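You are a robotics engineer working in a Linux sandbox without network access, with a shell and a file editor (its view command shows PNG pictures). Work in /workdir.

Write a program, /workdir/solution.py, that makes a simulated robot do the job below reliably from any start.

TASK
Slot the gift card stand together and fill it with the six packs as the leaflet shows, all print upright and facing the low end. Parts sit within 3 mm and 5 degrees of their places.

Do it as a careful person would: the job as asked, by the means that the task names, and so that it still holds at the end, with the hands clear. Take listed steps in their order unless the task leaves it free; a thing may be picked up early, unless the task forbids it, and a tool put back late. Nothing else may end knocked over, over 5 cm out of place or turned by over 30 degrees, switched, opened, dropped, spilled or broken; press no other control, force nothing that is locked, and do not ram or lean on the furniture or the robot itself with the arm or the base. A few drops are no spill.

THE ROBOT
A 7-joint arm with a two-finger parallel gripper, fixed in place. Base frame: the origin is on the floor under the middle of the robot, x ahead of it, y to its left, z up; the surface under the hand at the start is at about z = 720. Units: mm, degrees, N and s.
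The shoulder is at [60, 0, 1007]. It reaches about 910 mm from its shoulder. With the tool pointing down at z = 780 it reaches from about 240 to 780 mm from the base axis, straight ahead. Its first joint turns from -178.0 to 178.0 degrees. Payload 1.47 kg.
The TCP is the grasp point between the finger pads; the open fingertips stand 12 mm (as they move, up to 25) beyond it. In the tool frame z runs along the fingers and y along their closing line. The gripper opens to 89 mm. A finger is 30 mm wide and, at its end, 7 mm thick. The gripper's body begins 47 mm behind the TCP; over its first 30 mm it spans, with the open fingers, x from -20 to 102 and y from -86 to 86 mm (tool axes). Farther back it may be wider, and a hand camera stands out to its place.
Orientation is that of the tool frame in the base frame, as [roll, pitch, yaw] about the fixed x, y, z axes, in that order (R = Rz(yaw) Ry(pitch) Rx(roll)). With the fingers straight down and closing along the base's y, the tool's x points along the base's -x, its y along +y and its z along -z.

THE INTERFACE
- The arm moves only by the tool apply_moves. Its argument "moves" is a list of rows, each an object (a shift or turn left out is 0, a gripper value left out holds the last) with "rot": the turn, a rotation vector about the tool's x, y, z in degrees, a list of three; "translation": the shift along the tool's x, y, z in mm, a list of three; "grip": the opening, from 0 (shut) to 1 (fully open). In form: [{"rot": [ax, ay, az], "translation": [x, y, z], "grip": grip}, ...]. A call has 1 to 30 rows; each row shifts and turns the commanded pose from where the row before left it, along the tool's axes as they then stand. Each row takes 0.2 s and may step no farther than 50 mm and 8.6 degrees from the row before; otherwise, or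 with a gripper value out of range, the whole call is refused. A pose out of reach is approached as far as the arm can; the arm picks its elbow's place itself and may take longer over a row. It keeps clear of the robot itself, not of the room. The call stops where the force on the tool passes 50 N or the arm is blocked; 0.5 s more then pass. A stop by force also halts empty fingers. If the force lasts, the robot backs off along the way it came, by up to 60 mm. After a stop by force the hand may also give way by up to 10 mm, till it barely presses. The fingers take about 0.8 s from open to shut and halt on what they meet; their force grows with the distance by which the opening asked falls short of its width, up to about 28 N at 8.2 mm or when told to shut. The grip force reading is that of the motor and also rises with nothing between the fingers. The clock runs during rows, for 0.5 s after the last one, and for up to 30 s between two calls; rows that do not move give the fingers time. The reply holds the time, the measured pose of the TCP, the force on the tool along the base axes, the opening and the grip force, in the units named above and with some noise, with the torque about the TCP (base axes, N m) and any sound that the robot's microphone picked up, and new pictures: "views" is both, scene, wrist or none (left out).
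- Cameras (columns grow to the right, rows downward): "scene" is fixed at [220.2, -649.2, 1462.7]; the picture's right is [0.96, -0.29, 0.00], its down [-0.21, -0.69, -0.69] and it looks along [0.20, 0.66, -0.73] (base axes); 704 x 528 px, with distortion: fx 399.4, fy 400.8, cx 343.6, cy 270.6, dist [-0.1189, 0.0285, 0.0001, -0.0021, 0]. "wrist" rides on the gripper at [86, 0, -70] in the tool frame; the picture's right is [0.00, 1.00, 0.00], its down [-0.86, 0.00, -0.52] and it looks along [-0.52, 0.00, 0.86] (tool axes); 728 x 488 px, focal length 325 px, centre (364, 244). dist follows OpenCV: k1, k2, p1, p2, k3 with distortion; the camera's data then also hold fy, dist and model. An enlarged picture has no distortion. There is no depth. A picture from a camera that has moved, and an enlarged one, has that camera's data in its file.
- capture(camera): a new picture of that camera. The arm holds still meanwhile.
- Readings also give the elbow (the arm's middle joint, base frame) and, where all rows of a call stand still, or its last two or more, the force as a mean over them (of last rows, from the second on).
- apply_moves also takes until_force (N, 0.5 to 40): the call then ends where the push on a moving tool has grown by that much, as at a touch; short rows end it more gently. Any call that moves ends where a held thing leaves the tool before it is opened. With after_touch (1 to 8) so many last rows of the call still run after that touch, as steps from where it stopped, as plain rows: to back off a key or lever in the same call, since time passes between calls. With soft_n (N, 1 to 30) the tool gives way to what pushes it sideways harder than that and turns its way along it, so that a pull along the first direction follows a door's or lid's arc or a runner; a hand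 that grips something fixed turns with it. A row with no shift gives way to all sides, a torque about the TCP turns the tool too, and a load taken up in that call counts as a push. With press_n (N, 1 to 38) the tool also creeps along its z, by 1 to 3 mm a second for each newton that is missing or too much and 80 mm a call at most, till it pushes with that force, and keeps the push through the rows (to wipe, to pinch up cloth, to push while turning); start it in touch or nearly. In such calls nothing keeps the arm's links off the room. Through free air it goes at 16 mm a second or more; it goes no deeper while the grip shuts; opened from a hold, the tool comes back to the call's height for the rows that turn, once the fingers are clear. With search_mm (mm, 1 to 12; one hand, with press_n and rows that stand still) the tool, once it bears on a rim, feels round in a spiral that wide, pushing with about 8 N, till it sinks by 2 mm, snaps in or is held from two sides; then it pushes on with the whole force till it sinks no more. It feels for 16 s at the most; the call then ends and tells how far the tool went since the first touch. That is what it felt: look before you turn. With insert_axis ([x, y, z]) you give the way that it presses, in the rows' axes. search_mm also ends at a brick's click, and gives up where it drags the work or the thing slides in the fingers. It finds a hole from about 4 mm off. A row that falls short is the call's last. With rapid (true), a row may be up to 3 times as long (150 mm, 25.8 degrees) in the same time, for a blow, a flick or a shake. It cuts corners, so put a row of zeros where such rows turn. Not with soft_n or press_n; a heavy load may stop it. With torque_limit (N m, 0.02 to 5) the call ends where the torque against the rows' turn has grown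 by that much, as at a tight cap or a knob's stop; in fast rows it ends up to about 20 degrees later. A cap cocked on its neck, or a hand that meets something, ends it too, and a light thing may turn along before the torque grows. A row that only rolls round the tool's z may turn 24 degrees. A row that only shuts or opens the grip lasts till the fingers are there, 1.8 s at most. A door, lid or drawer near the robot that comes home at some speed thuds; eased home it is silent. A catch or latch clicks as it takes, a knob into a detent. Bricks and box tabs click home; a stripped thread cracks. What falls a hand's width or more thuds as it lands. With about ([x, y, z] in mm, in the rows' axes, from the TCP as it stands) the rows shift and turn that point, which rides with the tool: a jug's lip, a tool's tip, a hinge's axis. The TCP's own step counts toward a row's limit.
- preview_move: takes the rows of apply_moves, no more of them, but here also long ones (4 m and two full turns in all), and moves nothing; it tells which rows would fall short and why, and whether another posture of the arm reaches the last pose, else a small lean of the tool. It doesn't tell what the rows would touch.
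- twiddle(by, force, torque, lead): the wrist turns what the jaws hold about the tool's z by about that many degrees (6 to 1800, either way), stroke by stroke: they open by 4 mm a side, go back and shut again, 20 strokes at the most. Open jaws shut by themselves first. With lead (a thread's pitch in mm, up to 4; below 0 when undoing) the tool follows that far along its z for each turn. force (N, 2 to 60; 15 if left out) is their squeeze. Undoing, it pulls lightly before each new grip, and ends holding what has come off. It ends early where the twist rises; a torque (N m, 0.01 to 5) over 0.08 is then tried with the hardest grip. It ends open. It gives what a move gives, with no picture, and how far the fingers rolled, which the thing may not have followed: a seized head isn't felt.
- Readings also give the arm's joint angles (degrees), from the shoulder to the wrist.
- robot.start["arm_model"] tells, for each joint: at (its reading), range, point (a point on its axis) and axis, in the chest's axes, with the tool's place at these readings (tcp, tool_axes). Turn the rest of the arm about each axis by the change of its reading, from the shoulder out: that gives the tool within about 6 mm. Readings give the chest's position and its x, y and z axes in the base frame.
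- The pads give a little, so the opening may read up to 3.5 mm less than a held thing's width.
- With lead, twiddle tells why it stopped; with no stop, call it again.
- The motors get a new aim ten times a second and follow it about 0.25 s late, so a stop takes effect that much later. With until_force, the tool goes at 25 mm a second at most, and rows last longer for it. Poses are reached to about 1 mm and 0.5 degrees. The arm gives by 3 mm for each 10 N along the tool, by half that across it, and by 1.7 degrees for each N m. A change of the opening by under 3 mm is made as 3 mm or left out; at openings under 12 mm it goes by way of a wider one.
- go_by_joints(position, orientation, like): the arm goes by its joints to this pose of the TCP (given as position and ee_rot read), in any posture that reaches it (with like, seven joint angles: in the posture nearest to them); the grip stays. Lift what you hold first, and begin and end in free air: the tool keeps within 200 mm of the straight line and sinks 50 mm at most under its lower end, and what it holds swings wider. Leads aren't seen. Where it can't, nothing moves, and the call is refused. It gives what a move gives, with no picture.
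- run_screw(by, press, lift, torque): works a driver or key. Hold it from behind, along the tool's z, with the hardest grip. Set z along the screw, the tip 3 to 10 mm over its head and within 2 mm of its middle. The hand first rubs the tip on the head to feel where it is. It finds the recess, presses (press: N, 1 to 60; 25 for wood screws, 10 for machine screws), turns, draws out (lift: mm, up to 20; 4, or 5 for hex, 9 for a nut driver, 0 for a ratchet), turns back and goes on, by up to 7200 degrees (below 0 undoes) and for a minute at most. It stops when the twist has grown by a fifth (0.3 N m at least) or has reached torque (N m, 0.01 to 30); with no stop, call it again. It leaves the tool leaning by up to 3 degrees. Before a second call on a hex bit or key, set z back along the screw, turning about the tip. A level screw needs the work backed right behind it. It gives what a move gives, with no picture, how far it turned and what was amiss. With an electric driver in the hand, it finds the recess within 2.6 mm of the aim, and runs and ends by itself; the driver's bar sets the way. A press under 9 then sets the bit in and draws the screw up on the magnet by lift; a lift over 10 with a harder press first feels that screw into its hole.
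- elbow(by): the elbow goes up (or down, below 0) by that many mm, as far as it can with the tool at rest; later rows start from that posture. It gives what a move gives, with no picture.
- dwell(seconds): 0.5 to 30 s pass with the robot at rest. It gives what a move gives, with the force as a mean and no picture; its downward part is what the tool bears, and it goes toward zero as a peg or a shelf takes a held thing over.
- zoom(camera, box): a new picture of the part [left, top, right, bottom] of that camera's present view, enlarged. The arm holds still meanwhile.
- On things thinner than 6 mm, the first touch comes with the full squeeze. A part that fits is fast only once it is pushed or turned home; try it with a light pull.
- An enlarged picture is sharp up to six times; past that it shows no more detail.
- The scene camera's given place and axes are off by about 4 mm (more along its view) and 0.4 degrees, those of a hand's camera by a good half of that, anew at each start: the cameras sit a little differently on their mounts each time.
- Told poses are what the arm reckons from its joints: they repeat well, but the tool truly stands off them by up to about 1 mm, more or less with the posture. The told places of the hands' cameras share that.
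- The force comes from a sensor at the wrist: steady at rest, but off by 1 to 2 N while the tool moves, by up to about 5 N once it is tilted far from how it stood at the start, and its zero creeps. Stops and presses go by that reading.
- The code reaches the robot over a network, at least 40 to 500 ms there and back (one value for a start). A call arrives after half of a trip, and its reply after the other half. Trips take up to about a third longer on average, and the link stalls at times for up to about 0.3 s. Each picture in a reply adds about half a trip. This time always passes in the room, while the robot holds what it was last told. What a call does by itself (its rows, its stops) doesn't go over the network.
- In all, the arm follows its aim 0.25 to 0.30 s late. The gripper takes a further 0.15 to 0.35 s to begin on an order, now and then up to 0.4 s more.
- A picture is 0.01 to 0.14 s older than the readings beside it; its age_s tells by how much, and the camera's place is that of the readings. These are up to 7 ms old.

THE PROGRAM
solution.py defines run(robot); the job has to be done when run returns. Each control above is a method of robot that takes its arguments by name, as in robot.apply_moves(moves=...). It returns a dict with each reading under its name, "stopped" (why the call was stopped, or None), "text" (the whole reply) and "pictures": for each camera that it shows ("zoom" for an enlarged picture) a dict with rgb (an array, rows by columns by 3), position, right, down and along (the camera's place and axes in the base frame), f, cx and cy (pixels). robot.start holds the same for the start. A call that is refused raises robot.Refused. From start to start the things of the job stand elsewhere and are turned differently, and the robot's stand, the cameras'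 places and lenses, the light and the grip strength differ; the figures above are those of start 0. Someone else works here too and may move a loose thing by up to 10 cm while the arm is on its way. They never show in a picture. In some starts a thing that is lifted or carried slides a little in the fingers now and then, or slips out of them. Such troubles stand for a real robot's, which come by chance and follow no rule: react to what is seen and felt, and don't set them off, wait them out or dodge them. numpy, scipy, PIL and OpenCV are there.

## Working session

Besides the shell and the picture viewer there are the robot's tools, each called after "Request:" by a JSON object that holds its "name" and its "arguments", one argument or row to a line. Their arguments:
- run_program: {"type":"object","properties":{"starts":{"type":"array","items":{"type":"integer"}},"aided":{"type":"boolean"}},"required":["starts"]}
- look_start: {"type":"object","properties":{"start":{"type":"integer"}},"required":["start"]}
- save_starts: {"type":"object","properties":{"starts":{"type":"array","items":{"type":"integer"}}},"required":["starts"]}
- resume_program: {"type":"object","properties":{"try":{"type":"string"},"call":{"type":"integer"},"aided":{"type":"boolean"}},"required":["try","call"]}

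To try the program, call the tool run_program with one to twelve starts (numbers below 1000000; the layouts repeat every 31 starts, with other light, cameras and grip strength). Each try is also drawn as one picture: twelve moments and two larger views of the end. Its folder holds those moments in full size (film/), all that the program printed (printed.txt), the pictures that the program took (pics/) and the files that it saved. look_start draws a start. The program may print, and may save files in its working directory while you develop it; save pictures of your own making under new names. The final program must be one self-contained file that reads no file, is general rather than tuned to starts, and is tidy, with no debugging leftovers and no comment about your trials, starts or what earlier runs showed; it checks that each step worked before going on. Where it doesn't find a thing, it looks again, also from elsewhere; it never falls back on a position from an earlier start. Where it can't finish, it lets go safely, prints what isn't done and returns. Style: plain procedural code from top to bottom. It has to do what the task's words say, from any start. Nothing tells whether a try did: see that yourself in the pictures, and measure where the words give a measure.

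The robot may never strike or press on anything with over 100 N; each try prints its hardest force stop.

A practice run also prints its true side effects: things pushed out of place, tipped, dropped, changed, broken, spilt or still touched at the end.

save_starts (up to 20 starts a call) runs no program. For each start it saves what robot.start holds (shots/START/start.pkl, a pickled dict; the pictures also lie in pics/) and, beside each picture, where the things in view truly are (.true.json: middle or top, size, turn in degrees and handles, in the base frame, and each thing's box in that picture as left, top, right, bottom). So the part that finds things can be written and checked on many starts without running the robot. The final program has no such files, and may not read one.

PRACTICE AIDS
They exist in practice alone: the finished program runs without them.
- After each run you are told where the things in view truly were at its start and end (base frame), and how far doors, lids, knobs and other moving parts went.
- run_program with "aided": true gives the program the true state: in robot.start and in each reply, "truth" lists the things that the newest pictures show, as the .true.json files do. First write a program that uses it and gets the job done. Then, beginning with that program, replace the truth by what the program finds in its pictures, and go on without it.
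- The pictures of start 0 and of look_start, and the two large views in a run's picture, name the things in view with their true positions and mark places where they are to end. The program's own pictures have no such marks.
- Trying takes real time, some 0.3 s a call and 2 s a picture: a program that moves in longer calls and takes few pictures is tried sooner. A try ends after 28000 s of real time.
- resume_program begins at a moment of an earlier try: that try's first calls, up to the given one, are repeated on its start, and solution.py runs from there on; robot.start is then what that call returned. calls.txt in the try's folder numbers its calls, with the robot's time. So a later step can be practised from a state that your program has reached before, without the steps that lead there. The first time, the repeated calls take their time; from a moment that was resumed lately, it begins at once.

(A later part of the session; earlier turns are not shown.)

```bash
cd /workdir; ls; wc -l src/*.py; cat src/a_geom.py src/b_parts.py
```

```text
__pycache__
dev
pics
runs
shots
solution.py
src
src_020
src_022
src_024
src_026
src_027
start0
   97 src/a_geom.py
  105 src/b_parts.py
  266 src/c_arm.py
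  208 src/d_vision.py
  174 src/e_colour.py
  168 src/f_survey.py
  220 src/g_track.py
  168 src/h_plan.py
  215 src/i_move.py
   79 src/j_run.py
   49 src/x_collect.py
   50 src/z_trace.py
 1799 total
"""Slots the gift card stand together and fills it with the six packs.

Every thing is a set of boxes with a pose. The wrist camera finds the poses by
fitting the boxes' edges to its pictures, and every move is checked against them.
Lengths are in mm and angles in degrees.
"""
from itertools import product
from types import SimpleNamespace

import cv2
import numpy as np
from numpy.linalg import inv, norm
from scipy.optimize import least_squares
from scipy.spatial.transform import Rotation

TABLE = 720
state = SimpleNamespace()
world = {}


# ---------------------------------------------------------------- poses

def frame(at=(0, 0, 0), turn=(0, 0, 0)):
    pose = np.eye(4)
    pose[:3, :3] = cv2.Rodrigues(np.radians(np.array(turn, float)))[0]
    pose[:3, 3] = at
    return pose


def frames(changes):
    poses = np.tile(np.eye(4), (len(changes), 1, 1))
    poses[:, :3, :3] = Rotation.from_rotvec(changes[:, 3:], degrees=True).as_matrix()
    poses[:, :3, 3] = changes[:, :3]
    return poses


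def shift(x, y, z):
    return frame((x, y, z))


def rot_x(angle):
    return frame(turn=(angle, 0, 0))


def rot_y(angle):
    return frame(turn=(0, angle, 0))


def rot_z(angle):
    return frame(turn=(0, 0, angle))


def backed(pose, distance):
    return pose @ shift(0, 0, -distance)


def raised(pose, height):
    return shift(0, 0, height) @ pose


def apply(pose, points):
    return np.asarray(points, float) @ pose[:3, :3].T + pose[:3, 3]


def turn_of(pose):
    return Rotation.from_matrix(pose[..., :3, :3]).as_rotvec(degrees=True)


def cos(angle):
    return np.cos(np.radians(angle))


def sin(angle):
    return np.sin(np.radians(angle))


def heading(vector):
    return np.degrees(np.arctan2(vector[1], vector[0]))


def wrap(angle):
    return (angle + 180) % 360 - 180


def between(start, end, step=10.0, turn=4.0):
    """Poses on the straight way from start to end, without start."""
    change = inv(start) @ end
    spin = turn_of(change)
    count = int(max(1, np.ceil(norm(change[:3, 3]) / step), np.ceil(norm(spin) / turn)))
    return [start @ frame(change[:3, 3] * k / count, spin * k / count) for k in range(1, count + 1)]


def box(x, y, z):
    """A box from its three ranges; a single number stands for plus and minus that much."""
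    return np.array([sorted(r) if np.ndim(r) else (-r, r) for r in (x, y, z)], float).T


# ---------------------------------------------------------------- the things

RACK = {"left side": 130, "right side": 176, "front": 222, "front divider": 268, "back divider": 314, "header": 360}
PANELS = ("left side", "right side", "header", "back divider", "front divider", "front")
PACKS = ("purple", "teal", "orange", "green", "red", "blue")
PLACES = {"left side": shift(-74, 0, -8) @ rot_z(90), "right side": shift(74, 0, -8) @ rot_z(90),
          "header": shift(0, 39, 56), "back divider": shift(0, 13, 28), "front divider": shift(0, -13, 0),
          "front": shift(0, -39, 0), "purple": shift(-40, 26, 98.5), "teal": shift(40, 26, 98.5),
          "orange": shift(-40, 0, 70.5), "green": shift(40, 0, 70.5), "red": shift(-40, -26, 42.5),
          "blue": shift(40, -26, 42.5)}
TINTS = {"red": (0.9, -0.14), "orange": (0.45, -0.78), "green": (-0.45, -0.48), "teal": (-0.63, -0.04),
         "blue": (-0.3, 0.37), "purple": (0.26, 0.39), "side": (-0.25, -0.08), "header": (0.32, 0.1),
         "front": (0.17, -0.75), "divider": (0.06, -0.17), "cork": (0.27, -0.42), "grey": (0, 0)}


def thing(kind, boxes, edges, pose=None):
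    return SimpleNamespace(kind=kind, boxes=np.array(boxes), edges=np.array(edges, float), pose=pose,
                           pivot=np.zeros(3), in_hand=None, taken_from=None, tried=[], nudges=0,
                           placed=False, label_seen=False)


def box_edges(corners, bottom=True):
    """The edges of a box as pairs of points."""
    edges = []
    for axis, first, second in product(range(3), range(2), range(2)):
        ends = corners.copy()
        ends[:, (axis + 1) % 3] = corners[first, (axis + 1) % 3]
        ends[:, (axis + 2) % 3] = corners[second, (axis + 2) % 3]
        if bottom or ends[1, 2] > corners[0, 2]:
            edges.append(ends)
    return edges


def block(kind, corners, pose=None):
    return thing(kind, [corners], box_edges(corners), pose)


def panel(kind, columns):
    """A 4 mm panel made of columns (left, right, bottom, top); x runs along it and z up from its foot."""
    points = [(x, top) for left, right, _, top in columns for x in (left, right)]
    points += [(x, bottom) for left, right, bottom, _ in columns[::-1] for x in (right, left)]
    points = np.array([a for a, b in zip(points, points[1:] + points[:1]) if a != b])
    before, after = points - np.roll(points, 1, 0), np.roll(points, -1, 0) - points
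    chamfer = (norm(before, axis=1) == 2) & (norm(after, axis=1) == 2)
    outline = points[((before * after).sum(1) == 0) & ~chamfer]
    edges = []
    for (x, z), (next_x, next_z) in zip(outline, np.roll(outline, -1, 0)):
        edges += [[(x, y, z), (next_x, y, next_z)] for y in (-2, 2)] + [[(x, -2, z), (x, 2, z)]]
    return thing(kind, [box(column[:2], 2, column[2:]) for column in columns], edges)


def side_panel():
    cuts, depths = (-13, -4.5, -2.5, 2.5, 4.5, 13), (0, 2, 16, 2, 0)
    return panel("side", [(x + cuts[k], x + cuts[k + 1], 0, top - depths[k])
                          for x, top in ((-39, 36), (-13, 64), (13, 92), (39, 120)) for k in range(5)])


def cross_panel(kind, height, slot):
    cuts, depths = (-90, -78.5, -76.5, -71.5, -69.5, 69.5, 71.5, 76.5, 78.5, 90), (0, 2, slot, 2)
    return panel(kind, [(cuts[k], cuts[k + 1], depths[k % 4], height) for k in range(9)])


def stand_base():
    boxes = [box(95, 64, (-16, 0)), box(68, (-10.3, 15.7), (0, 28)), box(68, (15.7, 47), (0, 56))]
    boxes += [box(9, (y - 9, y + 9), (z, z + 12)) for y, z in ((-26, 0), (0, 28), (26, 56))]
    edges = [edge for corners in boxes for edge in box_edges(corners, bottom=False)]
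    for x in (-74, 74):
        edges += box_edges(box((x - 3.4, x + 3.4), 53.5, (0, 0.01)), bottom=False)
    return thing("base", boxes, [edge for edge in edges if norm(edge[1] - edge[0]) > 1])


def kit_board():
    """The board with the holders of panels and packs; its origin is the middle of its top."""
    holders = [box((u + side * 2.5, u + side * 7.5), (-75, -5), (0, 12)) for u in RACK.values() for side in (-1, 1)]
    holders += [box((u - 15, u + 15), (v - 2.5, v + 2.5), (0, 8))
                for u in (-335, -246) for v in (-54, -28, 15, 41, 84, 110)]
    boxes = [box(370, 150, (-9, 0))] + holders
    return thing("board", boxes, [edge for corners in boxes for edge in box_edges(corners, bottom=False)
                                  if norm(edge[1] - edge[0]) > 20])


def kit_as_delivered():
    """The board together with the panels that stand in its holders."""
    parts = [(np.eye(4), world["board"])] + [(rack_place(name), world[name]) for name in RACK]
    boxes = [np.sort(apply(pose, part.boxes), axis=1) for pose, part in parts]
    return thing("board", np.vstack(boxes), np.vstack([apply(pose, part.edges) for pose, part in parts]))


def rack_place(name):
    return shift(RACK[name], -40, 0) @ rot_z(90 if "side" in name else -90)


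def leaflet():
    """The sheet that leans on its easel; the origin is the middle of its lower edge on the table."""
    lines = [[(-200, 0, z), (200, 0, z)] for z in (7, 94, 181, 268)]
    lines += [[(x, 0, 94), (x, 0, 268)] for x in (-200, -100, 0, 100, 200)]
    boxes = [box(210, (0.58 * z, 0.58 * z + 60), (z - 26, z)) for z in range(26, 261, 26)]
    return thing("leaflet", boxes, apply(rot_x(-30), box_edges(box(210, (0, 4), (0, 299))) + lines))


def corners_of(item):
    """The corners of the box round the thing, in its own frame."""
    return np.array(list(product(*zip(item.boxes[:, 0].min(0), item.boxes[:, 1].max(0)))))
```

```bash
cd /workdir; cat src/c_arm.py src/g_track.py
```

```text
# ---------------------------------------------------------------- arm and hand

CAMERA = np.array([[0, -0.855, -0.518, 86], [1, 0, 0, 0], [0, -0.518, 0.855, -70], [0, 0, 0, 1]])
JOINT_LOW = np.array([-165, -100, -170, 36, -165, 15])
JOINT_HIGH = np.array([165, 105, 170, 160, 165, 165])


def tip_length(opening):
    """How far the fingertips stand beyond the TCP."""
    return np.sqrt(55 ** 2 - (opening / 2 - 9) ** 2) - 30


def hand_boxes(opening):
    tip, gap = tip_length(opening), opening / 2
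    elbow = np.interp(opening, (0, 25, 58, 89), (53, 64, 78, 87))
    boxes = []
    for side in (-1, 1):
        boxes += [box(16, (side * gap, side * (gap + 7)), (tip - 41, tip)),
                  box(8, (side * (gap + 7), side * (gap + 15)), (tip - 41, tip - 8)),
                  box(14, (side * (gap + 5), side * (gap + 24)), (tip - 62, tip - 36)),
                  box(8, (side * (gap + 20), side * elbow), (-95, tip - 52))]
    return np.array(boxes + [
        box(24, 52, (-75, -47)), box(37, 52, (-150, -75)), box((-58, -32), 28, (-122, -82)),
        box((73, 112), 15, (-102, -64)), box((36, 80), 8, (-132, -85)), box(40, (-56, 40), (-292, -150))])


def forward(joints):
    """Tool poses, joint points and joint axes for rows of joint angles."""
    model = state.arm
    joints = np.atleast_2d(joints)
    pose = np.tile(state.chest, (len(joints), 1, 1))
    points, axes = [], []
    for k in range(7):
        axis, point = np.array(model["axis"][k]), np.array(model["point"][k])
        axis = axis / norm(axis)
        points.append(pose[:, :3, :3] @ point + pose[:, :3, 3])
        axes.append(pose[:, :3, :3] @ axis)
        angle = np.radians(joints[:, k] - model["at"][k])[:, None, None]
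        cross = np.cross(np.eye(3), axis)
        step = np.tile(np.eye(4), (len(joints), 1, 1))
        step[:, :3, :3] += np.sin(angle) * cross + (1 - np.cos(angle)) * (cross @ cross)
        step[:, :3, 3] = point - step[:, :3, :3] @ point
        pose = pose @ step
    tool = shift(*model["tcp"])
    tool[:3, :3] = np.array(model["tool_axes"]).T
    return pose @ tool, np.stack(points, 1), np.stack(axes, 1)


def inverse(poses, near=None):
    """Joint angles that come nearest to each pose, and whether they reach it: elbow-up, or near the given posture."""
    poses = np.reshape(poses, (-1, 4, 4))
    joints = np.tile([0.0, 0, 0, 90, 0, 90, 0] if near is None else near, (len(poses), 1))
    if near is None:
        joints[:, 0] = heading((poses[:, :3, 3] - 247 * poses[:, :3, 2] - state.shoulder).T)
        local = np.einsum("nji,njk->nik", forward(joints)[0][:, :3, :3], poses[:, :3, :3])
        joints[:, 6] = heading((local[:, 0, 0] + local[:, 1, 1], local[:, 1, 0] - local[:, 0, 1]))
    low, high = np.minimum(JOINT_LOW, joints[:, :6]), np.maximum(JOINT_HIGH, joints[:, :6])
    for _ in range(30):
        now, points, axes = forward(joints)
        spin = Rotation.from_matrix(poses[:, :3, :3] @ now[:, :3, :3].transpose(0, 2, 1)).as_rotvec()
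        error = np.hstack([poses[:, :3, 3] - now[:, :3, 3], 400 * spin])
        if abs(error).max() < 0.05:
            break
        slope = np.concatenate([np.cross(axes, now[:, None, :3, 3] - points), 400 * axes], 2)
        slope[:, 2] = 0
        for _ in range(2):
            pull = np.linalg.solve(slope.transpose(0, 2, 1) @ slope + 100 * np.eye(6), error[..., None])
            change = np.degrees(slope @ pull)[..., 0]
            at_limit = np.where(change[:, :6] < 0, joints[:, :6] <= low, joints[:, :6] >= high)
            slope[:, :6][at_limit] = 0
        joints += change / np.maximum(1, abs(change).max(1, keepdims=True) / 20)
        joints[:, :6] = np.clip(joints[:, :6], low, high)
    joints[:, 6] = wrap(joints[:, 6])
    return joints, (abs(error).max(1) < 0.5) & (abs(joints[:, 6]) < roll_limit(joints))


def roll_limit(joints):
    """How far the hand can roll: a bent arm adds to the last joint's range by swinging its elbow."""
    return np.interp(joints[..., 3], (45, 95), (168, 187))


def solids(pose, boxes):
    """Boxes placed in the room: centres, axes and half sizes."""
    return (apply(pose, boxes.mean(1)), np.broadcast_to(pose[:3, :3], (len(boxes), 3, 3)),
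            (boxes[:, 1] - boxes[:, 0]) / 2)


def joined(groups):
    return tuple(np.concatenate(part) for part in zip(*groups))


def obstacles(without=()):
    return joined([solids(thing.pose, thing.boxes) for name, thing in world.items()
                   if name not in without and thing is not state.held and thing.pose is not None])


def gap_between(first, second):
    """A lower bound on the distance between two sets of solids, below zero where they overlap."""
    (centre_a, axes_a, half_a), (centre_b, axes_b, half_b) = first, second
    apart = centre_b[None] - centre_a[:, None]
    near = norm(np.maximum(abs(np.einsum("abi,bij->abj", apart, axes_b)) - half_b, 0), axis=2)
    a, b = np.nonzero(near - norm(half_a, axis=1)[:, None] < 40)
    if not len(a):
        return 40.0
    dir_a, dir_b = axes_a[a].transpose(0, 2, 1), axes_b[b].transpose(0, 2, 1)
    crossed = np.cross(dir_a[:, :, None], dir_b[:, None]).reshape(-1, 9, 3)
    length = norm(crossed, axis=2, keepdims=True)
    lines = np.concatenate([dir_a, dir_b, np.where(length > 0.01, crossed / (length + 1e-9), dir_a[:, :1])], 1)
    reach = abs(lines @ axes_a[a]) @ half_a[a][..., None] + abs(lines @ axes_b[b]) @ half_b[b][..., None]
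    return min(40.0, (abs(lines @ apart[a, b][..., None]) - reach).max(1).min())


def arm_solids(joints):
    """The wrist and the forearm at each row of joint angles."""
    _, points, axes = forward(joints)
    groups = []
    for point, axis in zip(points, axes):
        pose = shift(*point[5])
        pose[:3, :3] = np.c_[np.cross(axis[5], axis[4]), axis[5], axis[4]]
        groups.append(solids(pose, box(60, 85, (-330, 55))[None]))
    return groups


def clearance(poses, opening, others):
    """The least room for hand and arm at these tool poses: none out of reach, and little at the end of the roll."""
    joints, reached = inverse(poses)
    if not reached.all() or abs(wrap(np.diff(joints, axis=0))).max(initial=0) > 60:
        return -np.inf
    return min(room_along(poses, joints, opening, others), 0.9 if abs(joints[:, 6]).max() > 170 else np.inf)


def room_along(poses, joints, opening, others, load=None):
    hand = hand_boxes(opening)
    groups = [solids(pose, hand) for pose in poses] + arm_solids(joints)
    if load:
        groups += [solids(pose @ load.in_hand, load.boxes) for pose in poses]
    return gap_between(joined(groups), others)


# ---------------------------------------------------------------- moving

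def note(reading, aim=None):
    """Takes in a reading. The measured pose scatters round the commanded one, so the aim follows it only in part."""
    state.reading = reading
    state.tool = shift(*reading["position"])
    state.tool[:3, :3] = Rotation.from_euler("xyz", reading["ee_rot"], degrees=True).as_matrix()
    miss = np.eye(4) if aim is None or reading["stopped"] else inv(state.tool) @ aim
    kept = 0.65 if norm(miss[:3, 3]) < 2.5 and norm(turn_of(miss)) < 1 else 0
    state.aim = state.tool @ frame(kept * miss[:3, 3], kept * turn_of(miss))
    if state.held:
        state.held.pose = state.tool @ state.held.in_hand


def slipped():
    return state.held is not None and state.reading["grip_width"] < state.opening - 3.6


def follow(poses, **options):
    """Takes the tool through the poses, one row each. False where it was stopped or fell short."""
    poses = [state.aim] + list(poses) + list(poses[-1:])
    changes = [inv(a) @ b for a, b in zip(poses, poses[1:])]
    rows = [{"translation": change[:3, 3].tolist(), "rot": turn_of(change).tolist()} for change in changes]
    for first in range(0, len(rows), 30):
        aim = poses[:first + 31][-1]
        note(state.robot.apply_moves(moves=rows[first:first + 30], **options), aim)
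        miss = inv(state.tool) @ aim
        if state.reading["stopped"] or norm(miss[:3, 3]) > 6 or norm(turn_of(miss)) > 3:
            return False
    return True


def slide(goal, step=10.0, **options):
    return follow(between(state.aim, goal, step), **options)


def set_opening(opening):
    note(state.robot.apply_moves(moves=[{"grip": opening / 89}, {}]), state.aim)
    state.opening = opening


def posture():
    return np.array(state.reading["joint angles"], float)


def swing(joints):
    """Goes by the joints into this posture. False where the arm finds no way or is stopped."""
    goal = forward(joints)[0][0]
    angles = Rotation.from_matrix(goal[:3, :3]).as_euler("xyz", degrees=True)
    try:
        note(state.robot.go_by_joints(position=goal[:3, 3].tolist(), orientation=angles.tolist(), like=joints.tolist()))
    except state.robot.Refused:
        trace("  REFUSED", posture().round(), joints.round())
        return False
    return not state.reading["stopped"]


def joint_line(corners, step=2):
    """Postures on the straight ways from corner to corner, without the first."""
    return np.vstack([np.linspace(a, b, 1 + max(1, int(np.ceil(abs(b - a).max() / step))))[1:]
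                      for a, b in zip(corners, corners[1:])])


def trail(poses):
    """Follows a close-set trail of poses in as few rows as keep to it."""
    rows = [state.aim]
    for pose in poses:
        change = inv(rows[-1]) @ pose
        if pose is poses[-1] or norm(change[:3, 3]) > 18 or norm(turn_of(change)) > 5:
            rows += between(rows[-1], pose, 45, 8.4)
    return follow(rows[1:])


def route(goal, far):
    """The postures of a way straight up and of one down to the goal, with a clear crossing between them, or None."""
    others, ends = obstacles(), (state.tool, goal)
    heights = np.arange(0, 640, 30) + min(pose[2, 3] for pose in ends)
    up, down = ([raised(pose, max(0, height - pose[2, 3])) for height in heights] for pose in ends)
    (up, _), (down, reached) = inverse(up, posture()), inverse(down, None if far else posture())
    if not reached[0]:
        return None
    up[:, 6] = posture()[6] + wrap(up[:, 6] - posture()[6])
    nearer = up[0, 6] + wrap(down[0, 6] - up[0, 6])
    roll = nearer if abs(nearer) < roll_limit(down[0]) - 3 * far else down[0, 6]
    down[:, 6] = roll + wrap(down[:, 6] - roll)

    def room_on(*corners):
        joints = joint_line(corners)
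        return room_along(forward(joints)[0], joints, state.opening, others, state.held)

    room = min(room_on(leg[0], leg[0]) for leg in (up, down))
    usual, least = min(20, room - 1.5), min(6, room - 3, room / 2)
    margins = [(usual, 35), (usual, 20), (least, 20)] * far + [(usual, usual), (least, least)]
    for (on_legs, across), level in product(margins, range(len(heights))):
        arrival = np.r_[down[level, :6], np.clip(down[level, 6], -171, 171) if far else down[level, 6]]
        rising, sinking = [*up[:level + 1]], [arrival, *down[level::-1]]
        if room_on(up[level], *sinking[:2]) >= across and room_on(*rising, *sinking) >= on_legs:
            return rising, sinking
    return None


def travel(goal):
    """Moves clear of all things to the goal. False where there is no way or the arm was stopped.

    Far crossings go by the joints, since rows let the elbow wander into postures that the plans do not know.
    """
    near = norm((goal - state.tool)[:2, 3]) < 60 and norm(turn_of(inv(state.tool) @ goal)) < 20
    for far in (not near, True):
        legs = None if slipped() else route(goal, far)
        if legs is None:
            trace("  NO ROUTE", far)
            continue
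        up, down = legs
        if far:
            if abs(up[-1] - up[0]).max() > 0.5 and not trail(list(forward(joint_line(up))[0])):
                return False
            for joints in np.linspace(posture(), down[0], 2 + int(abs(down[0] - posture())[:6].max() / 45))[1:]:
                if slipped() or not swing(joints):
                    break
            if slipped() or state.reading["stopped"]:
                return False
            up = [posture()]
        if trail([*forward(joint_line([*up, *down]))[0][:-1], goal]):
            return True
        if state.reading["stopped"]:
            break
    return False
# ---------------------------------------------------------------- keeping track

def place_of(name):
    """Where the part belongs; a plain panel may stand there either way round."""
    item, place = world[name], world["base"].pose @ PLACES[name]
    plain = item.kind in ("divider", "front") and item.pose is not None
    return place @ rot_z(180) if plain and item.pose[:3, 0] @ place[:3, 0] < 0 else place


def misplacement(name):
    """The way from the part's middle to where that belongs."""
    middle = corners_of(world[name]).mean(0)
    return apply(place_of(name), middle) - apply(world[name].pose, middle)


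def in_place(name, within=3):
    item = world[name]
    return item.placed and norm(misplacement(name)) < within and norm(turn_of(inv(place_of(name)) @ item.pose)) < 4.5


def check_base(views):
    """Measures the base again and carries the parts that stand in it along. False where it is not seen."""
    base = world["base"]
    before = base.pose
    clarity = locate(base, views, (3, 3, 0, 0, 0, 1), (1, 1, 0.3, 0.02, 0.02, 0.3))
    trace("  base", clarity, moved(before, base.pose))
    if clarity < 0.5:
        base.pose = before
        if not find_base(views):
            return False
        trace("  BASE MOVED", moved(before, base.pose))
    for item in world.values():
        if item.placed:
            item.pose = base.pose @ inv(before) @ item.pose
    return True


def refind_base():
    """Looks for the base from farther off."""
    centre = apply(world["base"].pose, (0, 0, 30))
    return any(check_base(views_of(centre, sides, 30, 400)) for sides in ((0, 45), (-45, 90)))


def refind(name):
    """Looks all over for a part that is not where it was taken to be, and for the packs that it may have knocked."""
    item = world[name]
    item.placed = False
    views, last = [], item.pose
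    if last is not None:
        spot = np.r_[last[:2, 3], TABLE + 40]
        item.pose = None
        slide(raised(state.tool, max(0, TABLE + 220 - state.tool[2, 3])), 20, until_force=10)
        world["unseen"] = block("room", box(170, 170, (0, 130)), shift(*spot))
        views = views_of(spot, (-50, 0, 50), 28, 380)
        del world["unseen"]
    for spots in ROUNDS:
        views += overview(spots)
        check_base(views)
        if item.kind != "pack":
            find_panel(name, last, views)
        find_packs([pack for pack in PACKS if not world[pack].placed], views)
        if item.pose is not None:
            break
    item.placed = item.pose is not None and norm(misplacement(name)) < 12
    return item.pose is not None


def find_panel(name, last, views):
    """Looks for a panel in its holder, in the stand and where it last was, and else by its colour."""
    item = world[name]
    fits = []
    poses = [pose for pose in (world["board"].pose @ rack_place(name), place_of(name), last) if pose is not None]
    for item.pose, ranges in product(poses, ((20, 18, 0, 0, 0, 4), (20, 4, 20, 10, 6, 3))):
        locate(item, views, ranges, budget=30000)
        fits.append((support(item, views), item.pose))
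    if max(fit[0] for fit in fits) < 0.6:
        item.pose = None
        fits.append((find_by_colour(name, views), item.pose))
    clarity, item.pose = max(fits, key=lambda fit: fit[0])
    trace("  found", name, [round(float(fit[0]), 2) for fit in fits], off(name, world["board"].pose))
    if clarity < 0.4:
        item.pose = None


def measure(name, views):
    """Measures a part that was put into the stand. Returns how clearly it shows."""
    item = world[name]
    item.pose = place_of(name)
    if item.kind == "pack":
        clarity = locate(item, views, (2, 3, 0, 6, 0, 0), (2, 2, 0.1, 0.5, 0.1, 1))
    else:
        clarity = locate(item, views, (2, 1, 0, 12, 0, 0) if item.kind == "side" else (4, 0, 6, 0, 3, 0))
    trace("  placed", name, clarity, off(name, place_of(name)))
    return clarity


def check_stand(names):
    """Looks at the stand from the front and measures the named parts; what is unclear, from a second side too."""
    base, views, clarities = world["base"], [], {}
    names = [name for name in names if world[name].placed]
    facing = wrap(heading(base.pose[:2, 1]) - heading(base.pose[:3, 3] - state.shoulder))
    for side in sorted((facing - 35, facing + 35), key=lambda side: -side * state.reading["joint angles"][6]):
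        outline = apply(base.pose, list(product((-100, 100), (-70, 70), (-16, 180))))
        views += views_of(outline.mean(0), [side], 45, 290, outline)
        if views and (check_base(views) or refind_base()):
            clarities = {name: measure(name, views) for name in names}
            if all(clarities[name] > 0.5 and in_place(name) for name in names):
                return
    for name in names:
        if clarities.get(name, 0) < 0.4:
            refind(name)


# ---------------------------------------------------------------- checking the hold

def first_break(view, starts, way, length):
    """How many pixels along the way from each start the colour first changes sharply; NaN where it does not."""
    offsets = np.arange(-1, length, 0.25)
    pixels = starts[:, None] + offsets[:, None] * way
    colour = sum(read(view.image, pixels + side * way[::-1] * (1, -1)) for side in (-1.5, 0, 1.5))
    steps = norm(colour[:, 8:] - colour[:, :-8], axis=2) / colour[:, :1].mean(2).clip(1)
    steps, offsets = steps * in_picture(view, pixels[:, 4:-4], 3), offsets[4:-4]
    near = steps * (abs(offsets - offsets[(steps > 0.1).argmax(1), None] - 1.5) < 2.5)
    weights = np.maximum(0, near - 0.7 * near.max(1, keepdims=True)) + 1e-12
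    return np.where(steps.max(1) > 0.1, weights @ offsets / weights.sum(1), np.nan)


def rim_points(item, view, spots):
    """Where a held panel's rim lies on the sight lines through these spots of its own frame, going by its width."""
    to_camera = inv(eye(view)) @ item.pose
    seen = apply(to_camera, np.vstack([spots + (0, y, 0) for y in (-1, 0, 1)]))
    assumed = 4 * view.f / seen[:, 2]
    width = sum(first_break(view, project(view, seen), np.array([way, 0]), 1.3 * assumed.max()) for way in (1, -1))
    ratio = assumed / np.maximum(1, width - 0.65)
    return apply(inv(to_camera), seen * ratio[:, None])[(ratio > 0.5) & (ratio < 1.8)]


def in_plane(item, change):
    """A panel's pose after a shift along it, one up it and a turn in its plane."""
    return nudged(item, np.array([[change[0], 0, change[1], 0, change[2], 0]]))[0]


def follow_droop(item):
    """Follows a low panel, which shows only its top edge: it sinks and droops by its weight, or is tipped up."""
    top = item.boxes[:, 1, 2].max()
    spots = np.array([(np.sign(item.pivot[0]) * x, 0, top) for x in range(10, 31)])
    rim = rim_points(item, picture(apply(item.pose, spots)), spots)
    rise = np.median(rim[:, 2]) - top if len(rim) > 15 else 0
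    trace("  rise", rise, len(rim))
    if abs(rise) > 2.5:
        sinking = 0.45 * min(0, rise)
        item.pose = in_plane(item, (0, sinking, np.degrees((rise - sinking) / (item.pivot[0] - spots[:, 0].mean()))))


def follow_header(item, views, by_foot):
    """Follows the header, which is seen edge on, by the width of its rim and by where that ends below."""
    to_camera = inv(eye(views[0])) @ item.pose
    lens = inv(to_camera)[:3, 3]
    side = np.sign(lens[0])
    foot = np.array([90 * side, 0, 0])
    angles = np.arange(heading((abs(lens[0]) - 90, lens[2] - 152)) - 8, 64)
    spots = lens * (1, 0, 1) - 90 * np.c_[side * cos(angles), 0 * angles, sin(angles)]
    rim = np.vstack([rim_points(item, view, spots) for view in views])
    start, end = project(views[0], apply(to_camera, [foot + (0, 0, 70), foot]))
    down = (end - start) / norm(end - start)
    length = first_break(views[0], start[None], down, 300)[0]

    def misfit(change):
        pose = in_plane(item, change)
        local = apply(inv(pose) @ item.pose, rim)
        overshoot = (project(views[0], apply(inv(eye(views[0])) @ pose, foot)) - start) @ down - length
        return np.r_[np.maximum(side * local[:, 0] - 90, local[:, 2] - 152), change / 20,
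                     np.full(30 * by_foot, np.nan_to_num(overshoot) / 3)]

    change = least_squares(misfit, least_squares(misfit, np.zeros(3), loss="soft_l1").x, loss="cauchy").x
    trace("  rim", len(rim), length, change, np.mean(abs(misfit(change)) < 1.5))
    item.pose = in_plane(item, change)


def follow_slide(item, views, sliding):
    """Follows a side panel or a pack by its edges, with wider searches unless it plainly sits as it did."""
    before, corners = item.pose, corners_of(item)
    fits = [(0.35, before)]
    for sinking, way, turn in ((0, 6, 6), (12, 17, 0), (12, 17, 9), (6, 14, 25)):
        item.pose = raised(before, -sinking)
        if not sinking:
            locate(item, views, ~sliding * (2, 2, 2, 1, 1, 1), np.zeros(6))
        ranges = sliding * np.r_[way if item.kind == "pack" else way / 2, way, way, turn, turn, turn]
        locate(item, views, ranges + ~sliding * np.repeat((2 * bool(sinking), 0), 3), ~sliding * 0.35, 60000)
        locate(item, views, ~sliding * (1, 1, 1, 0.7, 0.7, 0.7), sliding * 0.5)
        fits.append((support(item, views, sliding * 8) + 0.03 * (not sinking), item.pose))
        trace("  hold", fits[-1][0], moved(before @ shift(*item.pivot), item.pose @ shift(*item.pivot)))
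        if fits[-1][0] > 0.66 and abs(apply(inv(before) @ item.pose, corners) - corners).max() < 3:
            break
    item.pose = max(fits, key=lambda fit: fit[0])[1]


def check_hold():
    """Measures how the held thing sits in the fingers. Returns the picture, or None where the thing is gone."""
    item, size = state.held, state.whole_view.size
    if slipped():
        return None
    views = [picture()]
    if item.kind in ("side", "header"):
        views += [enlarged(size * (0.5, row), size / 4) for row in (0.25, 0.75)]
    across = abs(item.in_hand[1, :3]) > 0.7
    sideways = np.r_[across, ~across] * (2, 2, 2, 1, 1, 1)
    if item.kind == "header":
        for by_foot in (False, True):
            follow_header(item, views[1:], by_foot)
            locate(item, views, sideways, np.zeros(6))
    elif item.kind in ("divider", "front"):
        locate(item, views, sideways, np.zeros(6))
        follow_droop(item)
    else:
        follow_slide(item, views, sideways == 0)
    item.in_hand = inv(state.tool) @ item.pose
    return views[0]
```

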